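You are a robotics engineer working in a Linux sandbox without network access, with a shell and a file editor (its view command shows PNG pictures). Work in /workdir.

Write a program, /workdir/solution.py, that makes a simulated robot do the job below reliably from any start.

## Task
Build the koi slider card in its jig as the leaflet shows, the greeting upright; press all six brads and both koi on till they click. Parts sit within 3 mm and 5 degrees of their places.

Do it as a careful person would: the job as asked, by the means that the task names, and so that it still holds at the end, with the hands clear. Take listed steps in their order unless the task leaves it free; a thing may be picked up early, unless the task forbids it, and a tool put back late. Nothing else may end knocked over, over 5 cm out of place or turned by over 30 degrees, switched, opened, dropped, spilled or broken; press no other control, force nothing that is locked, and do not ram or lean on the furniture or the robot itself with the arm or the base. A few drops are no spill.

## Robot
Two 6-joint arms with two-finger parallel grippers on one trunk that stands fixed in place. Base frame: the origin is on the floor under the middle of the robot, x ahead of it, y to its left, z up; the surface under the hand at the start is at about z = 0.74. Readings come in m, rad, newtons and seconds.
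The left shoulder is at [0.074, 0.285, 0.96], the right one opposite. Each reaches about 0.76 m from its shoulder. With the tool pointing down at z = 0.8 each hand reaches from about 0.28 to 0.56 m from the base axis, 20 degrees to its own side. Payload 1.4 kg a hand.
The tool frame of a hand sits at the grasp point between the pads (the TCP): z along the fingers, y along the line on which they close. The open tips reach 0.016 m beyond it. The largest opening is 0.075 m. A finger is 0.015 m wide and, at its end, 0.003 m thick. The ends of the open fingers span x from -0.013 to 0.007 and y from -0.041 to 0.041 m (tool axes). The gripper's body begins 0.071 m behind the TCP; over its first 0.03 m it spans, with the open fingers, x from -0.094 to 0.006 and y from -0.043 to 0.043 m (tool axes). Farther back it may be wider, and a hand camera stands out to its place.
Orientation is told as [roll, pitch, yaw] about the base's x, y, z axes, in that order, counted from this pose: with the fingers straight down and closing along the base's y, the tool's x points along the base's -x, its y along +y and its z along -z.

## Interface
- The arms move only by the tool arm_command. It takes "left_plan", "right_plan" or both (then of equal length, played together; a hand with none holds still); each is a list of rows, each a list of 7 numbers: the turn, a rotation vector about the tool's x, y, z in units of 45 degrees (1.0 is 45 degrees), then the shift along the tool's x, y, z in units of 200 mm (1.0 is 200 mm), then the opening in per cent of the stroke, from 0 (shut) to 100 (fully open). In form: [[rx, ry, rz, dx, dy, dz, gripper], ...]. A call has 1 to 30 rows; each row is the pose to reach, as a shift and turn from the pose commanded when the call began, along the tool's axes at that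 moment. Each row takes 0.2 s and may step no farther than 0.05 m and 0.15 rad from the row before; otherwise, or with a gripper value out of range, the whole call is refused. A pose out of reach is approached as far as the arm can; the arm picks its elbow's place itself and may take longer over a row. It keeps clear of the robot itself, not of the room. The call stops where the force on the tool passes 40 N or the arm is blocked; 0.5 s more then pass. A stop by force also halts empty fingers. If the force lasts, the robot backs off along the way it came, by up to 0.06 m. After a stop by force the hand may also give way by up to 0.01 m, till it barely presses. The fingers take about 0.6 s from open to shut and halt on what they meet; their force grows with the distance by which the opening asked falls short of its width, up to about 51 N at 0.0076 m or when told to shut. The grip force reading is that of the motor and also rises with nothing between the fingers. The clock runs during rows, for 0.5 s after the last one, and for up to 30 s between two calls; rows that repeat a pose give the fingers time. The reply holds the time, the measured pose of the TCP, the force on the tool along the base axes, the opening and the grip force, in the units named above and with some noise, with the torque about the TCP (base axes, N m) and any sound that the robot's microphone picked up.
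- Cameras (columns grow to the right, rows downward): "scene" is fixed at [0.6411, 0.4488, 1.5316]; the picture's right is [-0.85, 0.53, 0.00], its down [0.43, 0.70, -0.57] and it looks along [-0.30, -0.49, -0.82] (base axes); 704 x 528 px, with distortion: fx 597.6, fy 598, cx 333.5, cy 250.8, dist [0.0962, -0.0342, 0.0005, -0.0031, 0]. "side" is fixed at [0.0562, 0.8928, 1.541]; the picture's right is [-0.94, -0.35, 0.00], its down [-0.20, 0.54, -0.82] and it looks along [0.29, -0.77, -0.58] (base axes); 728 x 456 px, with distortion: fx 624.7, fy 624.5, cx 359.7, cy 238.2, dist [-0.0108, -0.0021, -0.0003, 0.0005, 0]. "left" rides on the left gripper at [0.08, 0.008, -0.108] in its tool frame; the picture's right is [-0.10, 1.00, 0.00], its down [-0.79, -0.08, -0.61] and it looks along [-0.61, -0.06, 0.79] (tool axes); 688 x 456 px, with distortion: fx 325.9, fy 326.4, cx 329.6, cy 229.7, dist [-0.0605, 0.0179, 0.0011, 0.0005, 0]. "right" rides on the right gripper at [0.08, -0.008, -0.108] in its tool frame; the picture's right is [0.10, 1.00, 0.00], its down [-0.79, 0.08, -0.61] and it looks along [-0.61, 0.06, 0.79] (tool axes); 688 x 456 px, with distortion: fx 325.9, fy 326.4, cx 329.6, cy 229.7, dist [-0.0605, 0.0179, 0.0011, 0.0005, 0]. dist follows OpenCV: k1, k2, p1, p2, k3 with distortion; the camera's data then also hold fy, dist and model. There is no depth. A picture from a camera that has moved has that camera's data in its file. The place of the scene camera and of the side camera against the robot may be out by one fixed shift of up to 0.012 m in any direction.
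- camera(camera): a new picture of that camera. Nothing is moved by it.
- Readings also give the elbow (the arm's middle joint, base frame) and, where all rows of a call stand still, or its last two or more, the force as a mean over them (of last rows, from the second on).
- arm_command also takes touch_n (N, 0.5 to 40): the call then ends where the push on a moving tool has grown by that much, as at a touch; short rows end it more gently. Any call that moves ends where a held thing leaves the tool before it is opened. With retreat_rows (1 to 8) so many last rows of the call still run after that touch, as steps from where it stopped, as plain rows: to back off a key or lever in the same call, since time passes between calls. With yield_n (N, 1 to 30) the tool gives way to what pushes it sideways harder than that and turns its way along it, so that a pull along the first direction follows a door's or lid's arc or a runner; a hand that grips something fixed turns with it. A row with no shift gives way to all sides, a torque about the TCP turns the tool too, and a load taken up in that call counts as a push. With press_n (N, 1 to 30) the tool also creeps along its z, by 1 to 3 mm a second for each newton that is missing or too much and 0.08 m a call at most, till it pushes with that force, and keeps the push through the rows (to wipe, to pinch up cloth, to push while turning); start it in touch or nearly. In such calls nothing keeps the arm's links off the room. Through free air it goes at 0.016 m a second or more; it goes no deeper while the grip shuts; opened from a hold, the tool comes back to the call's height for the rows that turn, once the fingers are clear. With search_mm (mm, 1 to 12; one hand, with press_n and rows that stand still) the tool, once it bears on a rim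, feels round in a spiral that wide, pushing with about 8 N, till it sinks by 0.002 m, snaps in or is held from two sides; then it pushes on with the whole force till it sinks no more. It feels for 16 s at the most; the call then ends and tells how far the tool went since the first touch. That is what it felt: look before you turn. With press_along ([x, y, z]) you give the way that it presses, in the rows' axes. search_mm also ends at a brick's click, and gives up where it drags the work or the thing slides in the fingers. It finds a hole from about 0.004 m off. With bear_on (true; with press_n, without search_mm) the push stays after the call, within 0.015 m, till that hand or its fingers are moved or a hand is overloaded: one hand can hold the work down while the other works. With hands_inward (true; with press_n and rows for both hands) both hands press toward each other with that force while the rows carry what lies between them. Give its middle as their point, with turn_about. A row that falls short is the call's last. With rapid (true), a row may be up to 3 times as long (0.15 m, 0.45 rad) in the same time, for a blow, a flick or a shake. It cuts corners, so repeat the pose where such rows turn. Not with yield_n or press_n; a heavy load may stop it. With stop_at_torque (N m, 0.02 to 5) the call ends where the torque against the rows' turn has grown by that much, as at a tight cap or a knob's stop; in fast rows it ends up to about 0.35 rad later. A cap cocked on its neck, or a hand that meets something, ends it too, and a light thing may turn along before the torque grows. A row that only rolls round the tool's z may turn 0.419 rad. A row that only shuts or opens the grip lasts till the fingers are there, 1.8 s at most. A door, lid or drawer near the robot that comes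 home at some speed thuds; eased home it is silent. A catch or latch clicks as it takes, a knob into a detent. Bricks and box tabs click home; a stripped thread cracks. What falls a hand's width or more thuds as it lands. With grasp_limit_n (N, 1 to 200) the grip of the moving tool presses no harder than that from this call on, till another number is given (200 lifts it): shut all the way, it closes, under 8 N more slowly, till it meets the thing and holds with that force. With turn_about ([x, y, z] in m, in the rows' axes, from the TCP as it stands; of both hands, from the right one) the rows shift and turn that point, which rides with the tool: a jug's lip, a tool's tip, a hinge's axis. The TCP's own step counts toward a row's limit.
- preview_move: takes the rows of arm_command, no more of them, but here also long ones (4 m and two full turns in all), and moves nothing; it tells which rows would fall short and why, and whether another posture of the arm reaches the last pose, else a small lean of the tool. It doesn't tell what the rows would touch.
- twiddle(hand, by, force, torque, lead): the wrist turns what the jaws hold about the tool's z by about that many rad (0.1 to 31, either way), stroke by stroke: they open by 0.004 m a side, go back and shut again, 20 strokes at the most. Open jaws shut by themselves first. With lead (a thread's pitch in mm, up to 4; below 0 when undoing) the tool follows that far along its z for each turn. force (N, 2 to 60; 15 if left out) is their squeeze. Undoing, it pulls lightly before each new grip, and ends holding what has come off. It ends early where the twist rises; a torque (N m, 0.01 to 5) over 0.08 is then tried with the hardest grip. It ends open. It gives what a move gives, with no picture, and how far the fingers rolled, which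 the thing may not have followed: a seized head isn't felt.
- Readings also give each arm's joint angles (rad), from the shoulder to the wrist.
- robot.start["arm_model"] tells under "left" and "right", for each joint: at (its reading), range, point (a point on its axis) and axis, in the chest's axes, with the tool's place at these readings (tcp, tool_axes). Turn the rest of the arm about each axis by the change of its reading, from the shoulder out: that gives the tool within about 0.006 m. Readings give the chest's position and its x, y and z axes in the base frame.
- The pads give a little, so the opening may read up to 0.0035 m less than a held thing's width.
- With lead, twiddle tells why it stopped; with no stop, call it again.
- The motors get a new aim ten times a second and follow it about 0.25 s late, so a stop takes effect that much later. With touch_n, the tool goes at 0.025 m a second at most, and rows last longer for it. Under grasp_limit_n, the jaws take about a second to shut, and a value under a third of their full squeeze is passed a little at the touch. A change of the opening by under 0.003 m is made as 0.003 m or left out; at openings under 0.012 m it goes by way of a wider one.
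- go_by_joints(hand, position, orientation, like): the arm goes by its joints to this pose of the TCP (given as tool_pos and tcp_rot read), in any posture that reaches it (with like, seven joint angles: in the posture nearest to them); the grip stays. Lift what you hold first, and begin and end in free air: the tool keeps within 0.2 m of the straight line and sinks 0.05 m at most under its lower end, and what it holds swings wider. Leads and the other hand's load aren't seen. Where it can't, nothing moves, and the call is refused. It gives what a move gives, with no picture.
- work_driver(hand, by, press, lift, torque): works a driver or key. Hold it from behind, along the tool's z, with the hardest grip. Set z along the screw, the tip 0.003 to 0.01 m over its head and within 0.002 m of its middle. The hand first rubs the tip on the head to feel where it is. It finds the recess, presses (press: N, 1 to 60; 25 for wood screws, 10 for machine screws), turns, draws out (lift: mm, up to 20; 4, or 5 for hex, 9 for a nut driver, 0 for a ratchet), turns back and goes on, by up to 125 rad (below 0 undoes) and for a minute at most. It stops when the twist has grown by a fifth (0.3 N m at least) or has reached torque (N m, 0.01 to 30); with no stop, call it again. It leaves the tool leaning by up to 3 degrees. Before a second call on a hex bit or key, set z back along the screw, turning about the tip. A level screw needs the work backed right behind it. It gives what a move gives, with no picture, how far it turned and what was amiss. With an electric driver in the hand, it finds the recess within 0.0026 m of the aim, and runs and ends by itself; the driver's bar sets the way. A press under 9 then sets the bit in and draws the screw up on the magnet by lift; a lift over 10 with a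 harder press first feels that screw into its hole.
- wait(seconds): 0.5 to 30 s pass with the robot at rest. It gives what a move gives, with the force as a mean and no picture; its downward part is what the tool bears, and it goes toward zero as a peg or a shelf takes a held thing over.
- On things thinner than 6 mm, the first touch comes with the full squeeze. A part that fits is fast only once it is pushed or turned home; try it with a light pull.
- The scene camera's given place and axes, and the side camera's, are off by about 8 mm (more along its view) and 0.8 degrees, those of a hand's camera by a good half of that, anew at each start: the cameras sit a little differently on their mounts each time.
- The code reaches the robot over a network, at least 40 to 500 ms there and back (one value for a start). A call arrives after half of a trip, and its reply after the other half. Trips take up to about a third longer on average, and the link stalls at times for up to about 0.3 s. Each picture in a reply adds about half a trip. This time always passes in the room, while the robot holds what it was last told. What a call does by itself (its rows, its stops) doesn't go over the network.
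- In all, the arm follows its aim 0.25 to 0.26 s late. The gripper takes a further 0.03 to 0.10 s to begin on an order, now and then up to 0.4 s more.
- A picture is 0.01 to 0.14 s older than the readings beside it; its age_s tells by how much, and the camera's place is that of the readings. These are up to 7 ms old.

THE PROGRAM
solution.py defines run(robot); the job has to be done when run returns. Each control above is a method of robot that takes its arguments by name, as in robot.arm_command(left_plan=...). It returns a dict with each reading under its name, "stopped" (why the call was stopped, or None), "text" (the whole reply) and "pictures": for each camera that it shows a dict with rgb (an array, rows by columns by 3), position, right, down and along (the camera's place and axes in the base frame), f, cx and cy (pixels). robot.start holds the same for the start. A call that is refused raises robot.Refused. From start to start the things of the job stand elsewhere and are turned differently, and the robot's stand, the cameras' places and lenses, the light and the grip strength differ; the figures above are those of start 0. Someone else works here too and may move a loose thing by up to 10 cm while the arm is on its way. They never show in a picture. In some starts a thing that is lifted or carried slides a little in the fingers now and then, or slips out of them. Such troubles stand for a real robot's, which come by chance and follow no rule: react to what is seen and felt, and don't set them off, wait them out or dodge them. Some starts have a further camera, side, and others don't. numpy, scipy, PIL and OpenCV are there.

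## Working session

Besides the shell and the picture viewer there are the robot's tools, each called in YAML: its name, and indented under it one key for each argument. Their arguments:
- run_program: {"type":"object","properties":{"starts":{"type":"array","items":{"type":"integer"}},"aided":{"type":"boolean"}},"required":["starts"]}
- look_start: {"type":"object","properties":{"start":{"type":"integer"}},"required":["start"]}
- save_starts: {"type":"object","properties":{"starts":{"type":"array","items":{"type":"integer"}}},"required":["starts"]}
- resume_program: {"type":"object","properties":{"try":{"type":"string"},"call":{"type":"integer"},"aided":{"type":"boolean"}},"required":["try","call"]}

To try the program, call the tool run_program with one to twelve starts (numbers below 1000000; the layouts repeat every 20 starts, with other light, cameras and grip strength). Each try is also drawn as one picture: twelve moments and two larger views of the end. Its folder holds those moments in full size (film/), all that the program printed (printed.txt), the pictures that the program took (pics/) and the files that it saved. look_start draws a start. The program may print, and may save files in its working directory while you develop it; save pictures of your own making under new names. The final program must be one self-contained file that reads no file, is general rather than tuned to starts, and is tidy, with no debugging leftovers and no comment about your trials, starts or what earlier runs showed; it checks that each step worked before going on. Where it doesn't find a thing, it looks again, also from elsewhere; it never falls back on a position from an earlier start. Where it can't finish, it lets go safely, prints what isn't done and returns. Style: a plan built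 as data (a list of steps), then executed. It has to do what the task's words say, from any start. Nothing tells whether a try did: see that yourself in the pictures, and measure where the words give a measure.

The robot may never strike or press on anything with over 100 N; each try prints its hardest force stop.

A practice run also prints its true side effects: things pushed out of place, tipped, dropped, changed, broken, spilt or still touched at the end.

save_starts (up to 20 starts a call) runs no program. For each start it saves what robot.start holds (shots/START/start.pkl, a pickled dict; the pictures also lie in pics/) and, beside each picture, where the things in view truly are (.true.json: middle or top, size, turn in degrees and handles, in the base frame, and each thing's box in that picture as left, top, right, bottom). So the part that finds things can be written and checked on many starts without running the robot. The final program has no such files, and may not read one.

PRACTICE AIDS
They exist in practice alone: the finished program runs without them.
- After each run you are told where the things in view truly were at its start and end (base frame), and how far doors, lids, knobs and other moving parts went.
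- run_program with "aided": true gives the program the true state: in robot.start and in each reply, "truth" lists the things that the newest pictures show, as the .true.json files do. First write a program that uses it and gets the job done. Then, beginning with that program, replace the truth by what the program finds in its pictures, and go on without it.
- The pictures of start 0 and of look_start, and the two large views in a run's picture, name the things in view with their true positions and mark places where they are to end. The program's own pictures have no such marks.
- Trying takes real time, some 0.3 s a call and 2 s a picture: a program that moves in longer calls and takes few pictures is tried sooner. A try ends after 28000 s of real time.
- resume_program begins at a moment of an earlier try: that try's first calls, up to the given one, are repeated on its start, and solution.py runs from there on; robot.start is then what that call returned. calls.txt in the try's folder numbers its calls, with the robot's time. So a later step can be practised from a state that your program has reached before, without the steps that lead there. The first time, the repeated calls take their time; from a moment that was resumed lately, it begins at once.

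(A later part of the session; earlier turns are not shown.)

```bash
cd /workdir; wc -l src/*.py; cat src/g_job.py
```

```text
   61 src/a_geo.py
  179 src/b_shapes.py
    6 src/build.py
  292 src/c_view.py
  330 src/d_arm.py
  301 src/e_scene.py
  284 src/f_plan.py
  397 src/g_job.py
    6 src/resume.py
    6 src/sub.py
 1862 total

# ---------------------------------------------------------------- the job

@dataclass(frozen=True)
class Step:
    action: str                  # 'lay', 'press' till it clicks, or 'straighten' what is already on
    kind: str
    where: str
    seat: tuple

    def __str__(self):
        return f'{self.action} {self.kind} {self.where}'


def pin(row, end, height):
    return ROWS[row], PIN_Y[end], height


PLAN = (
    [Step('lay', 'strip', f'on the {row} pins', (x, 0, CARD_TOP)) for row, x in ROWS.items()]
    + [Step('lay', 'slider', f'in the {lane} lane', (x, 0, CARD_TOP)) for lane, x in LANES.items()]
    + [Step('lay', f'{colour} band', f'on the {row} strip', (ROWS[row], 0, 7))
       for colour, row in (('mint', 'far'), ('teal', 'middle'), ('blue', 'near'))]
    + [Step('lay', 'lily pad', f'on the far {end} pin', pin('far', end, 10)) for end in PIN_Y]
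    + [Step('lay', 'banner', 'on the near pins', (ROWS['near'], 0, 10))]
    + [Step('press', 'brad', f'on the {row} {end} pin', pin(row, end, 10 if row == 'middle' else 13))
       for row in ROWS for end in PIN_Y]
    + [Step(action, 'koi', f'on the {lane} slider', (x, 0, 10.5))
       for action in ('press', 'straighten') for lane, x in LANES.items()]
)
ATTEMPTS, SEARCHES, STRAIGHTENINGS = 14, 2, 5
GRIP_FORCE, PRESS_FORCES = 30, (16, 21, 26, 30)
# Shifts, along the fingers' width and their closing line, with which a part is tried on its pins.
FEELERS = ((0, 0), (0, 0), (1.4, 0), (-1.4, 0), (0, 1.4), (0, -1.4), (2.8, 0), (-2.8, 0), (4.2, 0), (-4.2, 0))
# How a part may differ from what is known of it: at rest, in a lane, once gripped, in the fingers, and after
# sliding in them. The last three count along the fingers' width, their closing line and the vertical.
RESTING = spread(1.2, 1.2, 0.6, 0.002, 0.002, 0.05)
IN_LANE = spread(1.2, 4, 0.2, 0.002, 0.002, 0.05)
GRIPPED = spread(0.8, 2, 1, 0.004, 0.004, 0.03)
STEADY = spread(0.5, 0.5, 0.7, 0.004, 0.004, 0.01)
SLID = spread(1.2, 0.5, 2.5, 0.004, 0.04, 0.015)
GRIP_RISE = 1.0              # the squeeze lifts a part by about so much
PLACE_TOLERANCE, TURN_TOLERANCE = 2.2, np.radians(3)


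class Job(Scene):

    def clear_height(self, tool):
        points = OPEN_HAND
        if self.held:
            corners = put(self.in_hand @ inv(self.held.pose), self.held.corners())
            points = np.vstack([hand_points(KINDS[self.held.kind].width), corners])
        return aloft(tool, points)

    def lift(self, arm):
        self.rise(arm, self.clear_height(arm.tool)[2, 3])

    def watch(self, arm):
        view = self.look(arm, [part for part in self.loose if part.seen or part.outlines])
        if view is None:
            raise Trouble('the board is not in sight')
        return view

    # Picking

    def confirm(self, arm, part, reaches):
        """Measures the part that is to be gripped anew; it must still be where it was.

        A hidden part, or a brad whose outline is unclear, is left to the grip to confirm.
        """
        view, before = self.watch(arm), part.pose
        fit = self.fit_part(view, part, RESTING, reaches)
        if fit.seen < 10 or fit.support < 0.5 and part.kind == 'brad' and view.shows_brad(before):
            part.pose = before
        elif fit.support < 0.5 or norm(gap(before, part.pose) * (1, 1, 1, 0, 0, 60)) > 4:
            part.pose = before
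            self.forget(part)
            self.update(view)
            raise Trouble(f'the {part.kind} is not where it was')

    def approach(self, move, opening):
        """Brings the fingers, so wide open, down beside the part."""
        arm, part = move.arm, move.part
        self.use(arm)
        self.lift(arm)
        arm.opening = STROKE
        arm.travel(self.clear_height(part.pose @ move.hold))
        self.confirm(arm, part, (12, 6, 3, 3))
        arm.opening = opening + 12
        arm.lower(raised(part.pose @ move.hold, 16), 8)
        self.confirm(arm, part, (6, 3, 3))
        arm.opening = opening
        if arm.lower(part.pose @ move.hold, 4) > (5 if part.kind == 'brad' else 2):
            raise Trouble(f'something is in the way beside the {part.kind}')

    def push_nearer(self, move):
        arm, part = move.arm, move.part
        self.approach(move, SHOVE_OPENINGS[KINDS[part.kind].long])
        part.pose = move.seat
        self.forget(part)
        arm.sweep(move.seat @ move.hold)
        self.lift(arm)
        self.find_lost()

    def pick(self, move):
        arm, part, kind = move.arm, move.part, KINDS[move.part.kind]
        self.approach(move, kind.width + GAP_TO_PICK)
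        arm.grip(0, grasp_limit_n=GRIP_FORCE)
        if not -5.5 < arm.width - kind.width < 2:
            raise Trouble(f'the grip on the {part.kind} failed')
        self.take(move)

    def take(self, move):
        arm, part = move.arm, move.part
        view, move.origin, part.pose = self.watch(arm), part.pose, raised(part.pose, GRIP_RISE)
        self.fit_part(view, part, arm.across(GRIPPED), (6, 3, 3))
        self.held, self.in_hand = part, inv(arm.tool) @ part.pose

    def holds(self, arm):
        return arm.width > 0.6 * KINDS[self.held.kind].width

    def check_held(self, arm):
        """Finds how the part lies in the fingers: it may have slid along them or swung between them."""
        part = self.held
        if not self.holds(arm):
            raise Trouble(f'the {part.kind} slipped out')
        view, pads = self.watch(arm), arm.tool @ frame((0, 0, 13))
        start = part.pose
        fit = self.fit_part(view, part, arm.across(STEADY), (5, 3, 3))
        needed = max(0.6, fit.support + 0.3)
        swings = np.radians((0, 5, -5, 10, -10, 15, -15, 20, -20) if KINDS[part.kind].turns else (0,))
        for swing in swings if fit.support < 0.48 else ():
            part.pose = pads @ frame(vector=(0, swing, 0)) @ inv(pads) @ start
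            slid = self.fit_part(view, part, arm.across(SLID), (14, 7, 3, 3))
            if slid.support > needed and slid.seen > 0.6 * fit.seen:
                fit, needed = slid, slid.support + 0.1
        part.pose = fit.pose
        self.in_hand = inv(arm.tool) @ part.pose

    # Placing

    def carry_to(self, arm, seat):
        if arm.tool[2, 3] + 12 < self.clear_height(arm.tool)[2, 3]:
            arm.move(raised(arm.tool, 12), pace=4)
        self.lift(arm)
        arm.travel(self.clear_height(seat @ inv(self.in_hand)))

    def hover(self, arm, seat, height):
        """Brings the held part this high over the seat; gives the tool's pose at the seat and the drop that the fingers need."""
        self.check_held(arm)
        arm.lower(raised(seat, height) @ inv(self.in_hand), 5)
        self.check_held(arm)
        goal, leaving = seat @ inv(self.in_hand), hand_points(KINDS[self.held.kind].width + GAP_TO_LEAVE)
        return goal, max(0.5, 0.5 - Relief(self.others(self.held), 1).room(goal[None], leaving)[0])

    def let_go(self, arm):
        """Opens the fingers as wide as there is room for, and lifts them off."""
        around, least = Relief(self.others(self.held), 2), arm.width + 1 + GAP_TO_LEAVE
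        wider = itertools.takewhile(lambda opening: around.room(arm.tool[None], hand_points(opening))[0] > 0,
                                    least + np.arange(4, 0.6 * arm.width + 1, 4))
        arm.grip(min(max([least, *wider]), STROKE))
        self.held = None
        self.lift(arm)
        arm.grip(STROKE)

    def set_down(self, arm, place):
        part = self.held
        self.carry_to(arm, place)
        goal, drop = self.hover(arm, place, 14)
        arm.lower(raised(goal, drop), 3)
        self.let_go(arm)
        part.pose, part.outlines = place, []

    def insert(self, arm, seat, click):
        """Brings the held part over its seat and down onto its pins or post."""
        entry = {'slider': 7, 'koi': 16}.get(self.held.kind, PIN_TOP) - seat[2, 3]
        self.carry_to(arm, seat)
        for along, across in FEELERS:
            goal, drop = self.hover(arm, moved(seat, arm.heading @ (along, across, 0)), entry + 10)
            drop *= not click
            if arm.lower(raised(goal, drop), 2.2, guided=entry - drop) < max(entry / 2 - drop, 1):
                return
            arm.move(raised(goal, entry + 18), pace=4)
        raise Trouble(f'the {self.held.kind} does not go on')

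    def press_on(self, move, step):
        """Sets the held part on its pin or post and presses harder and harder till the click is heard."""
        arm, part = move.arm, move.part
        arm.clicked = False
        try:
            self.insert(arm, move.seat, click=True)
            arm.grip(0, grasp_limit_n=200)
            for force in PRESS_FORCES:
                if not arm.clicked:
                    arm.press(put(arm.tool, self.in_hand[:3, 3]), force)
            arm.relax()
            if not arm.clicked:
                raise Trouble(f'the {part.kind} does not click')
        finally:
            if arm.clicked:
                self.count_built(part, move.seat)
        if part.kind == 'koi':
            self.centre(arm, frame(step.seat))
        self.let_go(arm)

    def centre(self, arm, seat):
        """Slides and turns the gripped koi, which is fast on its slider, to its place in the lane."""
        koi = self.held
        for _ in range(5):
            view, miss = self.watch(arm), gap(seat, koi.pose)
            koi.pose = moved(seat, miss * (1, 1, 0, 0, 0, 1))
            self.fit_part(view, koi, IN_LANE, (8, 4, 3, 3))
            self.in_hand, miss = inv(arm.tool) @ koi.pose, gap(koi.pose, seat) * (1, 1, 0, 0, 0, 1)
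            if norm(miss[:2]) < 0.5 * PLACE_TOLERANCE and abs(miss[5]) < 0.5 * TURN_TOLERANCE:
                break
            goal = moved(koi.pose, miss) @ inv(self.in_hand)
            arm.glide(moved(arm.command, gap(arm.reading, arm.aim(goal))), 1, still=2)
        arm.relax()

    def sits(self, arm, part, seat):
        """Whether a picture shows the released part at its seat. Pins leave a part either there or far off."""
        pinned, part.pose = part.kind != 'slider', seat
        fit = self.fit_part(self.watch(arm), part, RESTING, (4, 3) if pinned else (10, 5, 3, 3))
        if pinned or fit.seen < 10:
            part.pose = seat
        if fit.seen >= 10 and fit.support < 0.45:
            self.forget(part)
            return False
        return norm(gap(seat, part.pose)[:2]) < PLACE_TOLERANCE

    def lay(self, move, step):
        self.insert(move.arm, move.seat, click=False)
        self.let_go(move.arm)
        if not self.sits(move.arm, move.part, frame(step.seat)):
            raise Trouble(f'the {step.kind} does not sit right')
        self.count_built(move.part, move.part.pose)

    def count_built(self, part, pose):
        part.pose = pose
        self.loose.remove(part)
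        self.built.append(part)

    # Steps

    def count_fallen(self, step):
        """Counts a part as built that was lost from sight or from the hand and has been found at the step's seat."""
        seat = frame(step.seat)
        for part in self.loose if step.action == 'lay' else ():
            if part.kind == step.kind and norm(gap(seat, part.pose) * (1, 1, 1, 0, 0, 50)) < PLACE_TOLERANCE:
                return self.count_built(part, seat)

    def in_lane(self, kind, step):
        return min((part for part in self.built if part.kind == kind),
                   key=lambda part: abs(part.pose[0, 3] - step.seat[0]))

    def locate(self, part, step):
        """Finds, from up to three sides, where along the step's lane a slider or its koi is; tells whether it did."""
        start, found = part.pose, []
        lane = frame((*step.seat[:2], step.seat[2] if part.kind == 'koi' else CARD_TOP))
        spins = np.radians((0, -12, 12, -24, 24) if part.kind == 'koi' else (0,))
        for view in self.views_of(put(start, (0, 0, 10))):
            fits = []
            for y, spin in itertools.product(np.arange(-20, 21, 5), spins):
                part.pose = moved(lane, (0, y, 0, 0, 0, spin))
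                fits.append(self.fit_part(view, part, IN_LANE, (5, 3, 3)))
            fit, part.pose = max(fits, key=lambda fit: fit.support * fit.seen / (fit.seen + 5)), start
            if fit.seen >= 10 and fit.support > 0.55:
                found.append(gap(lane, fit.pose) * (1, 1, 0, 0, 0, 1))
        if found:
            part.pose = moved(lane, np.median(found, 0))
        return bool(found)

    def seat_for(self, step):
        """Where the step's part belongs; for a koi that is over its slider, wherever that is in its lane."""
        if step.kind != 'koi':
            return frame(step.seat)
        slider = self.in_lane('slider', step)
        self.locate(slider, step)
        return frame((*slider.pose[:2, 3], step.seat[2]))

    def choose(self, step):
        """The next move for this step; it looks for the part again if none is known that can be moved."""
        def best():
            parts = [part for part in self.loose if part.kind == step.kind]
            return parts and next_move(self, parts, seat)
        seat = self.seat_for(step)
        move = best()
        if not move:
            self.survey(step.kind)
            move = best()
        if move and step.kind == 'brad' and len(move.part.outlines) < 3:
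            self.look_around(put(move.part.pose, BRAD_MIDDLE))
            move = best()
        return move

    def forget(self, part):
        self.loose = [thing for thing in self.loose if thing is not part]
        self.lost = part.pose

    def find_lost(self):
        if self.lost is not None:
            place, self.lost = self.lost[:3, 3] * (1, 1, 0), None
            self.look_around(place)

    def recover(self, move):
        """Frees the hand after a failure, and looks where a part may have got to.

        A part that is fast is only let go: lifting it would lift the card.
        """
        arm, loose = move.arm, self.held in self.loose
        arm.failures.append((move.seat if self.held else move.part.pose) @ move.hold)
        if loose and self.holds(arm):
            self.set_down(arm, move.origin)
        else:
            if loose:
                self.follow_hand(arm)
                self.forget(self.held)
            self.let_go(arm)
        self.find_lost()

    def make(self, move, step):
        if move.action == 'shove':
            return self.push_nearer(move)
        self.pick(move)
        if move.action == 'set down':
            self.set_down(move.arm, move.seat)
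        elif step.action == 'press':
            self.press_on(move, step)
        else:
            self.lay(move, step)

    def mount(self, step):
        """Works at a step till its part sits; tells whether it does."""
        failed, searches, before = None, 0, len(self.built)
        for _ in range(ATTEMPTS):
            try:
                if failed:
                    self.recover(failed)
                    failed = None
                    self.count_fallen(step)
                if len(self.built) > before or searches == SEARCHES:
                    break
                failed = move = self.choose(step)
                if move:
                    self.make(move, step)
                failed, searches = None, searches + (not move)
            except Trouble as trouble:
                print(f'{step}: {trouble}')
        return len(self.built) > before

    def straighten(self, step):
        """Grips a mounted koi again for as long as the pictures show it off its place; tells whether it sits."""
        koi, seat, aim = self.in_lane('koi', step), frame(step.seat), None
        for _ in range(STRAIGHTENINGS):
            try:
                if not self.locate(koi, step):
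                    raise Trouble('the koi is not in sight')
                miss = gap(seat, koi.pose)
                if norm(miss[:2]) < PLACE_TOLERANCE and abs(miss[5]) < TURN_TOLERANCE:
                    return True
                move = carry(self, [koi], [seat], 0)
                if not move:
                    break
                self.pick(move)
                aim = seat if aim is None else moved(aim, (0, -0.7 * miss[1], 0))
                self.centre(move.arm, aim)
            except Trouble as trouble:
                print(f'{step}: {trouble}')
            self.let_go(self.working)
        return False

    def do(self, step):
        return self.straighten(step) if step.action == 'straighten' else self.mount(step)

    def withdraw(self):
        """Lets go of what is still held, as low as can be, and clears the hands."""
        arm = self.working
        if self.held:
            room = Relief(self.others(self.held), 2).room(np.eye(4)[None], self.held.corners())[0]
            arm.lower(raised(arm.tool, 1 - room), 3)
            self.let_go(arm)
        if arm:
            self.park(arm)


def run(robot):
    job, left = Job(robot), list(PLAN)
    try:
        job.find_board()
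        job.survey()
        while left and job.do(left[0]):
            left.pop(0)
        job.withdraw()
    except Trouble as trouble:
        print(trouble)
    for step in left:
        print(f'not done: {step}')
```

```bash
cd /workdir; cat src/d_arm.py
```

```text
# ---------------------------------------------------------------- arms

DOWN = np.diag([-1.0, 1.0, -1.0, 1.0])


class Trouble(Exception):
    """A step did not go as planned."""


def tool_pose(place, yaw=0.0, lean=0.0, roll=0.0):
    """Fingers down; lean turns about their closing line (camera down if above 0), roll across it."""
    return frame(place, (0, 0, yaw)) @ frame(vector=(roll, 0, 0)) @ frame(vector=(0, -lean, 0)) @ DOWN


class Arm:
    """One arm: learns from its camera where its tool truly is, and moves the tool there."""
    # How far the arm may differ from its model: joint zeros, sag under load, stand, tool mount.
    FAULTS = np.r_[[0.03] * 6, [0.01] * 6, 25, 25, 8, 0.03, 0.03, 0.05, [2] * 3, [0.01] * 3]
    SCATTER = spread([0.4] * 3, [0.0018] * 3)
    LINK_WEIGHTS = np.array([0, 12, 10, 4.5, 4, 7]) / 1000
    STIFFNESS = np.array([80, 80, 80, 10, 10, 10]) * 1000
    STRAIGHTEST = 0.60           # an elbow that is stretched further may flip over
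    EASY_BEND = 0.9              # one that is bent less than this may fall short of its aim

    def __init__(self, robot, side, arms):
        self.robot, self.side, self.sign, self.reply = robot, side, 1 if side == 'left' else -1, robot.start
        self.arms, model = arms, robot.start['arm_model'][side]
        chest = frame(np.array(robot.start['chest position']) * 1000,
                      Rotation.from_matrix(np.array(robot.start['chest axes']).T).as_rotvec())
        self.joints = [i for i, (low, high) in enumerate(model['range']) if high > low]
        self.zero, self.limits, axes, points = (
            np.array(model[key])[self.joints] for key in ('at', 'range', 'axis', 'point'))
        self.limits = self.limits + (0.03, -0.03)
        self.limits[2, 0] = self.STRAIGHTEST
        self.axes = axes / norm(axes, axis=1)[:, None] @ chest[:3, :3].T
        self.points = put(chest, points * 1000)
        self.tool_at_zero = chest @ frame(np.array(model['tcp']) * 1000,
                                          Rotation.from_matrix(np.array(model['tool_axes']).T).as_rotvec())
        self.stand, self.local = frame((0, 0, -TABLE_HEIGHT - BOARD_THICK)), np.eye(4)
        self.faults, self.fault_doubt, self.records = np.zeros(24), np.eye(24), []
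        self.nominal_eye = inv(self.reading) @ View(robot.start['pictures'][side]).pose
        self.eye, self.eyes = self.nominal_eye, []
        self.command, self.adrift, self.opening = self.reading, False, self.width
        self.clicked, self.failures = False, []

    # Readings

    @property
    def reading(self):
        return frame(np.array(self.reply[self.side + '_tool_pos']) * 1000,
                     Rotation.from_euler('xyz', self.reply[self.side + '_tcp_rot']).as_rotvec()) @ DOWN

    @property
    def width(self):
        return self.reply[self.side + '_width'] * 1000

    @property
    def push(self):
        return self.reply[self.side + '_force'][2]

    @property
    def angles(self):
        rough = np.array(self.reply[self.side + '_joint angles'])[self.joints]
        return self.solve(self.reading[None], rough, self.nominal, margin=-1)[0][0]

    @property
    def tool(self):
        return self.true(self.angles[None])[0][0]

    @property
    def base(self):
        stand = (self.faults * self.FAULTS)[12:18]
        return frame(stand[:3], stand[3:]) @ self.stand

    @property
    def shoulder(self):
        return put(self.base, (*self.points[0, :2], self.points[1, 2]))

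    @property
    def heading(self):
        """The turn about the vertical that takes the board's y to the line on which the fingers close."""
        x, y = self.tool[:2, 1]
        return turn((0, 0, np.arctan2(-x, y)))

    def across(self, doubt):
        axes = np.kron(np.eye(2), self.heading)
        return axes @ doubt @ axes.T

    def ledge(self):
        left, right = (arm.base for arm in self.arms)
        return Thing('ledge', LEDGE, moved(left, gap(left, right) / 2))

    def parking(self, sign):
        """Where the left (1) or the right (-1) hand waits: over its end of the board, if that is beside the shoulder."""
        aside = sign * put(inv(self.stand), (0, 380 * sign, 0))[1]
        return self.stand @ tool_pose((230, np.clip(aside, 300, 440) * sign, TABLE_HEIGHT + 250))

    def hand(self):
        return Thing('hand', fingers(self.width) + BODY, self.tool)

    # Kinematics, each for a batch of postures

    def nominal(self, angles):
        """The tool's pose and the joints' axes and points, as the robot reckons them."""
        pose, axes, points = np.eye(4), [], []
        for axis, point, angle in zip(self.axes, self.points, (angles - self.zero).T):
            link = np.tile(np.eye(4), (len(angles), 1, 1))
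            link[:, :3, :3] = turn(angle[:, None] * axis)
            link[:, :3, 3] = point - link[:, :3, :3] @ point
            pose = pose @ link
            axes.append(pose[:, :3, :3] @ axis)
            points.append(pose[:, :3, :3] @ point + pose[:, :3, 3])
        return pose @ self.tool_at_zero, np.stack(axes, 1), np.stack(points, 1)

    def modelled(self, angles, faults):
        """The same in the board's frame, for an arm with these faults."""
        zeros, sag, stand, mount = (faults * self.FAULTS).reshape(4, 6)
        tool, axes, points = self.nominal(angles)
        middles = (points + np.concatenate([points[:, 1:], tool[:, None, :3, 3]], 1)) / 2
        levers = np.cross(middles[:, None] - points[:, :, None], (0, 0, -1))
        loads = np.einsum('njkc,njc,jk->nj', levers, axes, np.triu(np.ones((6, 6))) * self.LINK_WEIGHTS)
        tool, axes, points = self.nominal(angles + zeros + sag * loads)
        stand = frame(stand[:3], stand[3:]) @ self.stand
        return stand @ tool @ frame(mount[:3], mount[3:]), axes @ stand[:3, :3].T, put(stand, points)

    def true(self, angles):
        tool, axes, points = self.modelled(angles, self.faults)
        return self.local @ tool, axes, points

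    def solve(self, goals, start, model, margin=0.0):
        """The joint angles for these tool poses, and which of the poses they reach."""
        angles, scale = np.broadcast_to(start, (len(goals), 6)), np.array([1, 1, 1, 200, 200, 200])
        low, high = self.limits[:, 0] + margin, self.limits[:, 1] - margin
        for _ in range(25):
            tool, axes, points = model(angles)
            error = gap(tool, goals) * scale
            slope = np.concatenate([np.cross(axes, tool[:, None, :3, 3] - points), axes], 2) * scale
            for _ in range(2):
                step = np.linalg.solve(slope @ slope.transpose(0, 2, 1) + 10 * np.eye(6), slope @ error[..., None])[..., 0]
                slope[(angles <= low) & (step < 0) | (angles >= high) & (step > 0)] = 0
            before, angles = angles, np.clip(
                angles + step / np.maximum(1, np.abs(step).max(1, keepdims=True) / 0.3), low, high)
            if np.abs(angles - before).max() < 1e-5:
                break
        return angles, norm(error, axis=1) < 0.1

    def leeway(self, tools):
        """How far the gripper's body and fingertips stay ahead of what the robot keeps clear round its trunk."""
        ahead = (inv(self.base) @ tools)[:, 0]
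        return np.minimum(ahead @ (-32, 0, -136, 1) - 15 * abs(ahead[:, 1]) - 235,
                          ahead @ (12, 0, 15, 1) - 45 * abs(ahead[:, 1]) - 155)

    def may_reach(self, tools):
        """A quick test that rules out tool poses: too tilted, too far, or too near the robot or its other hand."""
        other = self.parking(-self.sign)[:2, 3]
        usable = ((tools[:, 2, 2] < -0.5) & (self.leeway(tools) > -35)
                  & (norm(tools[:, :3] @ (-44, 0, -240, 1) - self.shoulder, axis=1) < 550)
                  & (norm(tools[:, :2] @ (0, 0, -130, 1) - other, axis=1) > 230))
        usable[usable] = self.overlap(tools[usable]) == 0
        return usable

    def overlap(self, tools):
        """How far the hand would have to move away from the robot to keep a safe distance from the ledge."""
        local = inv(self.ledge().pose) @ tools
        x, z = (local[..., i, :3] @ OPEN_HAND.T + local[..., i, 3:] for i in (0, 2))
        return ((LEDGE_FRONT + 8 - x) * ((LEDGE_Z[0] - 3 < z) & (z < LEDGE_Z[1] + 3))).max(-1).clip(0)

    def off_ledge(self, tools, least=0.0):
        tools = np.array(tools)
        tools[..., :3, 3] += np.maximum(self.overlap(tools), least)[..., None] * self.stand[:3, 0]
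        return tools

    def postures(self, goals, margin=0.06):
        """Elbow-up joint angles for true tool poses, and which of the poses are in reach."""
        goals = np.asarray(goals)
        local = inv(self.stand) @ goals
        away = local[:, :3, 3] - self.points[0]
        bearing = np.arctan2(away[:, 1], away[:, 0])
        roll = (bearing - np.arctan2(local[:, 0, 1] * -1, local[:, 1, 1]) + np.pi) % (2 * np.pi) - np.pi
        start = np.tile([0, 0.7, 1.3, 0.9, np.pi / 2, 0], (len(goals), 1))
        start[:, [0, 5]] = np.c_[bearing, np.clip(roll, -2, 2)] * np.sign(self.axes[0, 2])
        return self.solve(goals, start, self.true, margin)

    # Learning from pictures

    def camera_slopes(self, angles):
        cameras = self.modelled(angles, self.faults)[0] @ self.eye
        slopes = [gap(cameras, self.modelled(angles, self.faults + nudge)[0] @ self.eye) / 1e-3
                  for nudge in np.eye(24) * 1e-3]
        return cameras, np.stack(slopes, 2)

    def camera_doubt(self):
        slope = self.camera_slopes(self.angles[None])[1][0]
        return slope @ self.fault_doubt @ slope.T + self.SCATTER

    def learn(self, fit):
        """Refits the arm's faults to all camera poses found so far, the given one included."""
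        weight = fit.information @ inv(np.eye(6) + self.SCATTER @ fit.information)
        self.records.append((self.angles, fit.pose, weight))
        angles, found, weights = map(np.array, zip(*self.records))
        for _ in range(3 if len(self.records) < 8 else 1):
            cameras, slopes = self.camera_slopes(angles)
            errors = gap(cameras, found)
            misfit = np.einsum('ni,nij,nj->n', errors, weights, errors)
            trust = np.where(np.arange(len(errors)) < len(errors) - 1, 1 / (1 + misfit / 30), 1)
            weighted = slopes.transpose(0, 2, 1) @ weights * trust[:, None, None]
            self.fault_doubt = inv((weighted @ slopes).sum(0) + np.eye(24))
            self.faults = self.faults + self.fault_doubt @ (np.einsum('nij,nj->i', weighted, errors) - self.faults)
        self.local = fit.pose @ inv(self.modelled(angles[-1:], self.faults)[0][0] @ self.eye)

    def picture(self):
        view = View(self.robot.camera(camera=self.side)['pictures'][self.side])
        view.pose = self.tool @ self.eye
        return view

    def sight_fingers(self, view):
        """Refines the camera's place on the hand from the outline of the open fingers."""
        hand, nominal = self.hand(), self.tool @ self.nominal_eye
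        tips = Thing('tips', hand.solids[:10], hand.pose)
        hand.solids = hand.solids[10:]
        fit = view.fit([tips, hand], [tips], view, spread([4.5] * 3, [0.005] * 3), (25, 15, 8, 4, 3), nominal)
        if fit.seen > 80 and fit.support > 0.6:
            self.eyes.append(gap(self.nominal_eye, inv(hand.pose) @ fit.pose))
            self.eye = moved(self.nominal_eye, np.median(self.eyes, 0))
        view.pose = hand.pose @ self.eye

    # Moving

    def play(self, poses, **options):
        """Sends nominal tool poses as rows; a call that is cut short is trouble."""
        for first in range(0, len(poses), 30):
            steps = gap(np.eye(4), inv(self.command) @ np.array(poses[first:first + 30]))
            rows = [[*(step[3:] / (np.pi / 4)), *(step[:3] / 200), 100 * min(self.opening / STROKE, 1)]
                    for step in steps]
            try:
                self.reply = self.robot.arm_command(**{self.side + '_plan': np.array(rows).tolist()}, **options)
            except self.robot.Refused as refusal:
                raise Trouble(f'a move was refused ({refusal})') from None
            self.clicked |= any(sound in str(self.reply.get('heard')) for sound in ('snap', 'click'))
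            self.command = poses[first:first + 30][-1]
            if self.reply['stopped'] or 'out of reach' in self.reply['text']:
                self.command, self.adrift = self.reading, True
                raise Trouble(f"the {self.side} arm was stopped ({self.reply['stopped'] or 'out of reach'})")

    def glide(self, end, pace, still=1):
        """Shifts the command straight to a nominal pose, by pace mm a row."""
        step = gap(self.command, end)
        count = int(max(norm(step[:3]) / pace, norm(step[3:]) / 0.12)) + 1
        self.play([moved(self.command, step * (i + 1) / count) for i in range(count)] + [end] * still)

    def aim(self, goal):
        """The nominal pose at which the tool is truly at the goal."""
        angles, reached = self.solve(self.off_ledge([goal]), self.angles, self.true)
        if not reached.all():
            raise Trouble(f"out of the {self.side} arm's reach")
        return self.nominal(angles)[0][0]

    def move(self, goal, pace=15):
        self.glide(self.aim(goal), pace)

    def travel(self, goal):
        """Takes the tool to a true pose by way of the joints; its height and tilt change evenly."""
        self.local = np.eye(4)
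        (last,), reached = self.postures([goal], 0)
        if not reached.all():
            raise Trouble(f"out of the {self.side} arm's reach")
        share = np.linspace(0, 1, 41)
        angles = self.angles + share[:, None] * (last - self.angles)
        poses = self.true(angles)[0]
        poses[:, 2, 3] = np.interp(share, (0, 1), poses[[0, -1], 2, 3])
        up = poses[0, 2, :3] + share[:, None] * (poses[-1, 2, :3] - poses[0, 2, :3])
        up = np.einsum('nij,nj->ni', poses[:, :3, :3], up / norm(up, axis=1)[:, None])
        poses[:, :3, :3] = turn(np.cross(up, (0, 0, 1))) @ poses[:, :3, :3]
        leeway = self.leeway(poses)
        wanted = np.minimum(np.minimum(leeway[0] + 200 * share, leeway[-1] + 200 * (1 - share)), 10)
        poses = self.off_ledge(poses, wanted - leeway)
        bend = np.minimum(np.minimum(angles[0, 2] + 2 * share, last[2] + 2 * (1 - share)), 0.8)
        angles = self.solve(poses, angles, self.true, np.outer(bend - self.STRAIGHTEST, np.eye(6)[2]))[0]
        poses = self.nominal(angles)[0]
        steps = gap(poses[:-1], poses[1:])
        rows = np.r_[0, np.cumsum(np.max([norm(steps[:, :3], axis=1) / 40, norm(steps[:, 3:], axis=1) / 0.135,
                                          np.abs(np.diff(angles[:, :3], axis=0)).max(1) / 0.12 + 1e-6], 0))]
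        speeds = np.minimum(np.arange(rows[-1] + 2, 0, -1) / 3, 1)
        share, known = np.interp(np.cumsum(speeds) / speeds.sum() * rows[-1], rows, share), share
        offset = gap(poses[0], self.command)
        poses = self.nominal(np.array([np.interp(share, known, joint) for joint in angles.T]).T)[0]
        poses = [moved(pose, (1 - part) * offset) for pose, part in zip(poses, share)]
        self.play(poses + poses[-1:] * 2)

    def lower(self, goal, step, guided=0.0):
        """Creeps down to a true pose and gives the height that is left where it bears on something.

        It never turns back, so the joints' friction stays the same. It steers out the lag
        except over the last guided mm, where pins lead the way.
        """
        free, before = 0.0, np.inf
        while True:
            miss, lag = gap(self.tool, goal), gap(self.command, self.reading)[2]
            height = -miss[2]
            if before - height > 1.5:
                free = max(min(lag, 12), 0)
            if height < 0.7 or lag > max(12, free + 7) or lag > max(6, free + 2) and self.push > 4.5:
                return height
            miss *= (0.7, 0.7, 0, 0.5, 0.5, 0.7) if height > guided else np.zeros(6)
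            miss[2], before = -np.clip(height, 1.2, step), height
            self.glide(moved(self.command, gap(self.reading, self.aim(moved(self.tool, miss)))), 4.5, still=2)

    def sweep(self, goal):
        """Slides the tool straight to a true pose in short steps, steering out the lag."""
        start = self.tool
        way = gap(start, goal)
        for share in np.linspace(0, 1, int(norm(way[:3]) / 6) + 2)[1:]:
            self.glide(moved(self.command, 0.7 * gap(self.reading, self.aim(moved(start, share * way)))), 3)

    def press(self, point, force):
        """Bears straight down at a point and eases off again: each joint aims as far ahead as its share of the force asks."""
        angles = self.angles
        _, axes, points = self.true(angles[None])
        torques = -force * np.cross(axes[0], point - points[0])[:, 2]
        shares = np.interp(np.arange(25), (-1, 12, 15, 23), (0.1, 1, 1, 0.1))
        self.play(list(self.nominal(angles + np.outer(shares, torques / self.STIFFNESS))[0]))

    def relax(self):
        self.glide(self.reading, 8)

    def grip(self, opening, **options):
        self.opening = opening
        self.play([self.command], **options)
```

```bash
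cd /workdir; cat src/e_scene.py
```

```text
# ---------------------------------------------------------------- finding things

@dataclass(frozen=True)
class Kind:
    count: int
    width: float                 # across which it is gripped
    turns: float                 # the turn after which it looks the same; 0 if round
    heights: tuple               # at which it may lie
    tips: tuple                  # how far over its underside the fingertips may end, best first
    offsets: tuple = (0,)        # where along its length it may be gripped
    drop: float = 0.0            # how far over its seat it may be let go
    flats: int = 2               # how many faces round it the pads can lie on

    @property
    def long(self):
        return len(self.offsets) > 1


LOW, RACKED = (0, -BOARD_THICK), (RAIL_TOP, 0, -BOARD_THICK)
ALONG, BESIDE_NOTCH = (0, -22, 22, -32, 32, -45, 45, -60, 60), (-29, 29, -45, 45, -60, 60)
KINDS = {
    'strip': Kind(3, 16, np.pi, RACKED, (-1, 0.8), ALONG, 9),
    'mint band': Kind(1, 42, 2 * np.pi, RACKED, (-1, 0.6), BESIDE_NOTCH, 6.5),
    'teal band': Kind(1, 42, np.pi, RACKED, (-1, 0.6), BESIDE_NOTCH, 6.5),
    'blue band': Kind(1, 42, 2 * np.pi, RACKED, (-1, 0.6), BESIDE_NOTCH, 6.5),
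    'banner': Kind(1, 20, np.pi, RACKED, (-1, 0.6), ALONG, 3.5),
    'lily pad': Kind(2, 33, 0, RACKED, (-1, 0.6), drop=3.5, flats=14),
    'koi': Kind(2, 23.6, 2 * np.pi, (8,) + LOW, (5, 5.5), (-4,)),
    'slider': Kind(2, 10, 0, LOW, (7,)),
    'brad': Kind(6, 14, 0, LOW, (2.2, 3.7, 5)),
}
WORK_AREA = ((BOARD_X[0] - 120, LEAFLET_FOOT), (BOARD_Y[0] - 120, BOARD_Y[1] + 120))
BRAD_MIDDLE = (0, 0, 4.5)
# A brad stands, lies on its head, lies on its side or leans on an edge; each with how unlikely that is.
BRAD_RESTS = [(np.eye(3), 0), (turn((np.pi, 0, 0)), 3)] + [
    (turn((0, 0, yaw)) @ turn((slant, 0, 0)), odds)
    for slant, odds in ((np.pi / 2, 4), (0.7, 8)) for yaw in np.radians(np.arange(0, 360, 10))]
LEVEL = spread(20, 20, 0.3, 0.002, 0.002, 0.3)
# Tool poses from which the left hand looks the board over: x, y, z, yaw, lean. The right mirrors them.
SURVEY = [(-60, 60, 190, 0, 0), (-130, 230, 170, 0, 0.2), (-40, 320, 130, 0, -0.25),
          (-40, 260, 150, 1.57, 0), (-40, 110, 130, 1.57, 0.3), (0, 20, 70, 1.57, -0.3),
          (-40, 90, 130, -1.57, -0.3), (0, -20, 70, -1.57, 0.3), (-150, 60, 70, -0.8, 0), (20, 60, 70, 0, -0.4)]


def lay_brad(outlines, heights, relief):
    """The misfit and the pose of the resting brad that suits these outlines best."""
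    turns, odds = map(np.array, zip(*BRAD_RESTS))
    corners, found = turns @ SHAPES['brad'][0][0].T, []
    slope = np.vstack([weights @ normals for normals, _, weights in outlines])
    misses = np.vstack([weights @ (offsets - (normals @ corners).max(2)).T for normals, offsets, weights in outlines])
    for height in heights:
        z = height - corners[:, 2].min(1)
        rest = misses - slope[:, 2:] * z
        xy = np.linalg.lstsq(slope[:, :2], rest, rcond=None)[0]
        under = relief.at((xy.T + (turns @ BRAD_MIDDLE)[:, :2])[:, None] + ring(4)) - height
        borne = (np.abs(under).min(1) < 1.5) & (under.max(1) < 2.5)
        misfit = ((slope[:, :2] @ xy - rest) ** 2).sum(0) / len(outlines) + odds + 20 * ~borne
        k = misfit.argmin()
        found.append((misfit[k], frame((*xy[:, k], z[k]), Rotation.from_matrix(turns[k]).as_rotvec())))
    return min(found, key=lambda option: option[0])


class Scene:
    """What lies where on the board, as the hands' cameras have shown it."""

    def __init__(self, robot):
        self.robot = robot
        self.arms = []
        self.arms += [Arm(robot, side, self.arms) for side in ('left', 'right')]
        self.jig = Thing('jig', jig(), np.eye(4))
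        self.loose, self.built = [], []
        self.held, self.in_hand, self.working, self.lost = None, None, None, None

    @property
    def things(self):
        return [self.jig] + self.built + self.loose

    def park(self, arm):
        self.rise(arm, 110)
        arm.travel(arm.parking(arm.sign))

    def rise(self, arm, height):
        """Lifts the tool straight up to this height, or as near to it as the arm reaches.

        After a stop the robot's aim is known only once the hand hangs free again.
        """
        tool = arm.tool
        goals = np.array([raised(tool, lift) for lift in np.arange(height - tool[2, 3], 2, -10)])
        if len(goals):
            reached = arm.solve(goals, arm.angles, arm.true)[1]
            if reached.any():
                arm.move(goals[reached][0])
        if arm.adrift:
            arm.play([arm.command] * 3)
            arm.command, arm.adrift = arm.reading, False
            self.rise(arm, height)

    def use(self, arm):
        if self.working not in (arm, None):
            self.park(self.working)
        self.working = arm

    def find_board(self):
        """Finds the card roughly; if the first pictures miss it, again with the arms drawn in."""
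        pictures = self.robot.start['pictures']
        for _ in range(3):
            hits = []
            for picture in pictures.values():
                view = View(picture)
                view.pose = self.arms[0].stand @ view.pose
                hits.append(view.find_card(((50, 950), (-650, 650)), np.radians(np.arange(-40, 41, 4))))
            score, pose = max(hits, key=lambda hit: hit[0])
            located = score > 0.6
            for arm in self.arms:
                if located:
                    arm.stand = inv(pose) @ arm.stand
                self.park(arm)
            if located:
                return
            pictures = {name: self.robot.camera(camera=name)['pictures'][name] for name in pictures}
        raise Trouble('the base card is not in sight')

    def look(self, arm, landmarks=()):
        """Takes a picture with the hand's camera and finds that camera's pose from what is fixed and the landmarks."""
        view = arm.picture()
        if arm.width > STROKE - 1 and len(arm.eyes) < 9:
            arm.sight_fingers(view)
        view.hide(arm.hand())
        view.hide(arm.ledge())
        expected, doubt = view.pose, arm.camera_doubt()
        if not arm.records:
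            score, pose = view.find_card(((-220, 220), (-220, 220)), np.radians(np.arange(-12, 13, 2)))
            if score < 0.45:
                return None
            view.pose = inv(pose) @ view.pose
        self.follow_hand(arm)
        view.balance(self.things)
        unsure, first = 8 * np.sqrt(np.trace(doubt[:3, :3])), view.pose
        fixed = [thing for thing in (self.jig, *self.built, *landmarks) if thing is not self.held]
        fit = view.fit(self.things, fixed, view, doubt, [reach for reach in (25, 15, 9, 5) if reach < unsure] + [4, 3], expected)
        if fit.support < 0.65:
            view.pose = first
            wider = view.fit(self.things, fixed, view, 6 * doubt, (20, 12, 7, 4, 3), expected)
            fit = wider if wider.support > fit.support + 0.08 else fit
        view.pose = fit.pose
        if fit.seen > 30 and fit.support > 0.5:
            arm.learn(fit)
        elif unsure > 20 or fit.seen > 100 and fit.support < 0.35:
            return None
        else:
            view.pose = expected
        self.follow_hand(arm)
        return view

    def follow_hand(self, arm):
        if self.held:
            self.held.pose = arm.tool @ self.in_hand

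    def others(self, part):
        return [thing for thing in self.things if thing is not part]

    def fit_part(self, view, part, doubt, reaches):
        if not KINDS[part.kind].turns:
            doubt = doubt * np.outer(*[(1, 1, 1, 0.1, 0.1, 0.001)] * 2)
        return view.fit(self.others(part) + [part], [part], part, doubt, reaches)

    def measure(self, view, part, relief):
        """Fits a level part to the picture at each height where something bears it; keeps the best."""
        start, best = part.pose, Fit(part.pose, np.zeros((6, 6)), 0, 0.0)
        footprint = np.linspace(0, 0.8, 25)[:, None, None] * put(inv(start), part.corners())
        ray = put(start, (0, 0, 3)) - view.pose[:3, 3]
        heights = {*KINDS[part.kind].heights, round(float(relief.at(put(start, footprint)).max()))}
        for height in sorted(heights, key=lambda height: abs(height - start[2, 3])):
            part.pose = moved(start, ray * (height - start[2, 3]) / ray[2])
            fit = self.fit_part(view, part, LEVEL, (12, 6, 3, 3))
            under = relief.at(put(part.pose, footprint))
            borne = np.abs(under - height).min() < 2.5 and under.max() < height + 2.5
            if not borne:
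                fit.support *= 0.7
            if fit.support * fit.seen / (fit.seen + 5) >= best.support * best.seen / (best.seen + 5) * 1.05:
                best = fit
            if borne and fit.support > 0.9:
                break
        part.pose = best.pose
        if part.kind == 'banner' and self.sure(best) and view.reading_way(part.pose) < -0.05:
            part.pose = part.pose @ frame(vector=(0, 0, np.pi))
        return best

    @staticmethod
    def sure(fit):
        return (fit.seen >= 25 and fit.support > 0.65
                and np.linalg.eigvalsh(inv(inv(fit.information + inv(LEVEL))[:2, :2]))[0] > 2)

    def missing(self):
        kinds = [thing.kind for thing in self.things]
        return [name for name, kind in KINDS.items() if kinds.count(name) < kind.count]

    def update(self, view):
        """Measures the loose parts anew, forgets those that are gone and adds those not known yet."""
        self.update_brads(view)
        for part in [part for part in self.loose if part.kind != 'brad' and part is not self.held]:
            seen, before = len(view.edges(self.things, [part])[0]), part.pose
            if seen >= max(25, 0.5 * part.seen):
                fit = self.measure(view, part, Relief(self.others(part)))
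                if self.sure(fit):
                    part.seen = fit.seen
                else:
                    part.pose = before
                    if fit.support < 0.4 and seen >= 35:
                        self.loose.remove(part)
        for name in self.missing():
            if name != 'brad':
                self.discover(view, name)

    def update_brads(self, view):
        """Gives each outline of a brad to the known brad that it suits, or to a new one."""
        brads = [part for part in self.loose if part.kind == 'brad' and part is not self.held]
        rest = [thing for thing in self.things if thing not in brads]
        relief, sighted, pinned = Relief(rest), [], [part for part in self.built if part.kind == 'brad']
        for place, outline in view.brads(rest):
            near = [brad for brad in brads if norm(brad.pose[:2, 3] - place[:2]) < 30 and brad not in sighted]
            heights = {*LOW, *relief.at(place + np.c_[ring(8), np.zeros(24)]).clip(None, 13)}
            options = [(*lay_brad(brad.outlines[-7:] + [outline], heights, relief), brad) for brad in near]
            misfit, pose, brad = min(options, key=lambda option: option[0], default=(np.inf, None, None))
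            if misfit > 45:
                (misfit, pose), brad = lay_brad([outline], heights, relief), Thing('brad', SHAPES['brad'], None)
            inside = all(low < at < high for at, (low, high) in zip(pose[:2, 3], WORK_AREA))
            if misfit < 45 and inside and all(norm(gap(other.pose, pose)[:2]) > 9 for other in sighted + pinned):
                brad.pose = pose
                brad.outlines.append(outline)
                sighted.append(brad)
        for brad in sighted:
            if brad not in brads:
                self.loose = [part for part in self.loose if part in sighted or part not in brads
                              or norm(gap(part.pose, brad.pose)[:2]) > 11] + [brad]

    def discover(self, view, name):
        kind = KINDS[name]
        grain, step = (2.5, 5) if kind.long else (1.5, 15)
        yaws = np.arange(-kind.turns / 2, kind.turns / 2 + 0.01, np.radians(step))
        for pose in view.spot(SHAPES[name], self.things, kind.heights[0], WORK_AREA, yaws, grain):
            part = Thing(name, SHAPES[name], pose)
            fit = self.measure(view, part, Relief(self.things))
            before_robot = put(inv(self.arms[0].base), part.corners())[:, 0].min() > LEDGE_FRONT
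            twins = view.draw([other for other in self.things if other.kind == name])[0] > 0
            if self.sure(fit) and before_robot and name in self.missing() and twins[view.draw([part])[0] > 0].mean() < 0.4:
                part.seen = fit.seen
                self.loose.append(part)

    def viewpoint(self, arm, x, y, z, yaw, lean):
        """The survey's pose, drawn in towards the shoulder as far as the arm needs."""
        pose = tool_pose((x, y * arm.sign, z), yaw * arm.sign, lean)
        inward = (put(arm.stand, arm.points[0] + (230, 0, 0)) - pose[:3, 3]) * (1, 1, 0)
        goals = [moved(pose, inward * share) for share in np.linspace(0, 1, 11)]
        angles, reached = arm.postures(goals)
        reached &= angles[:, 2] > Arm.EASY_BEND
        return goals[reached.argmax()] if reached.any() else None

    def views_of(self, point):
        """Yields pictures of a point from up to three sides."""
        yaws = np.radians(np.arange(-180, 180, 30))
        relief, choices = Relief(self.things + [self.arms[0].ledge()], 5), []
        for arm, lean in itertools.product(self.arms, (0, -0.5, 0.5)):
            tools = aloft([tool_pose(point, yaw, lean) for yaw in yaws], OPEN_HAND, 60)
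            tools[:, :2, 3] -= tools[:, :2, 2] * ((tools[:, 2, 3] - point[2]) / -tools[:, 2, 2])[:, None]
            costs = posture_costs(arm, tools, relief.room(tools, np.vstack([OPEN_HAND, SIGHT])) > 3)
            choices += [(cost + 2 * (arm is not self.working), yaw, arm, tool)
                        for cost, yaw, tool in zip(costs, yaws, tools) if cost < np.inf]
        for _ in range(3):
            if choices:
                _, yaw, arm, tool = min(choices, key=lambda choice: choice[0])
                choices = [choice for choice in choices if choice[2] is arm and choice[3] is not tool]
                choices = [(cost + 2 * max(np.cos(other - yaw), 0), other, arm, tool) for cost, other, _, tool in choices]
                self.use(arm)
                self.rise(arm, 60)
                arm.opening = STROKE
                arm.travel(tool)
                view = self.look(arm)
                if view:
                    yield view

    def look_around(self, point):
        for view in self.views_of(point):
            self.update(view)

    def survey(self, sought=None):
        """Looks the whole board over, or only till no part of the sought kind is missing."""
        for arm in sorted(self.arms, key=lambda arm: arm is not self.working):
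            self.use(arm)
            self.rise(arm, 70)
            arm.opening = STROKE
            for station in SURVEY:
                goal = self.viewpoint(arm, *station)
                if goal is not None:
                    arm.travel(goal)
                    view = self.look(arm)
                    if view and len(arm.records) > 1:
                        self.update(view)
                        if sought and sought not in self.missing():
                            return
```

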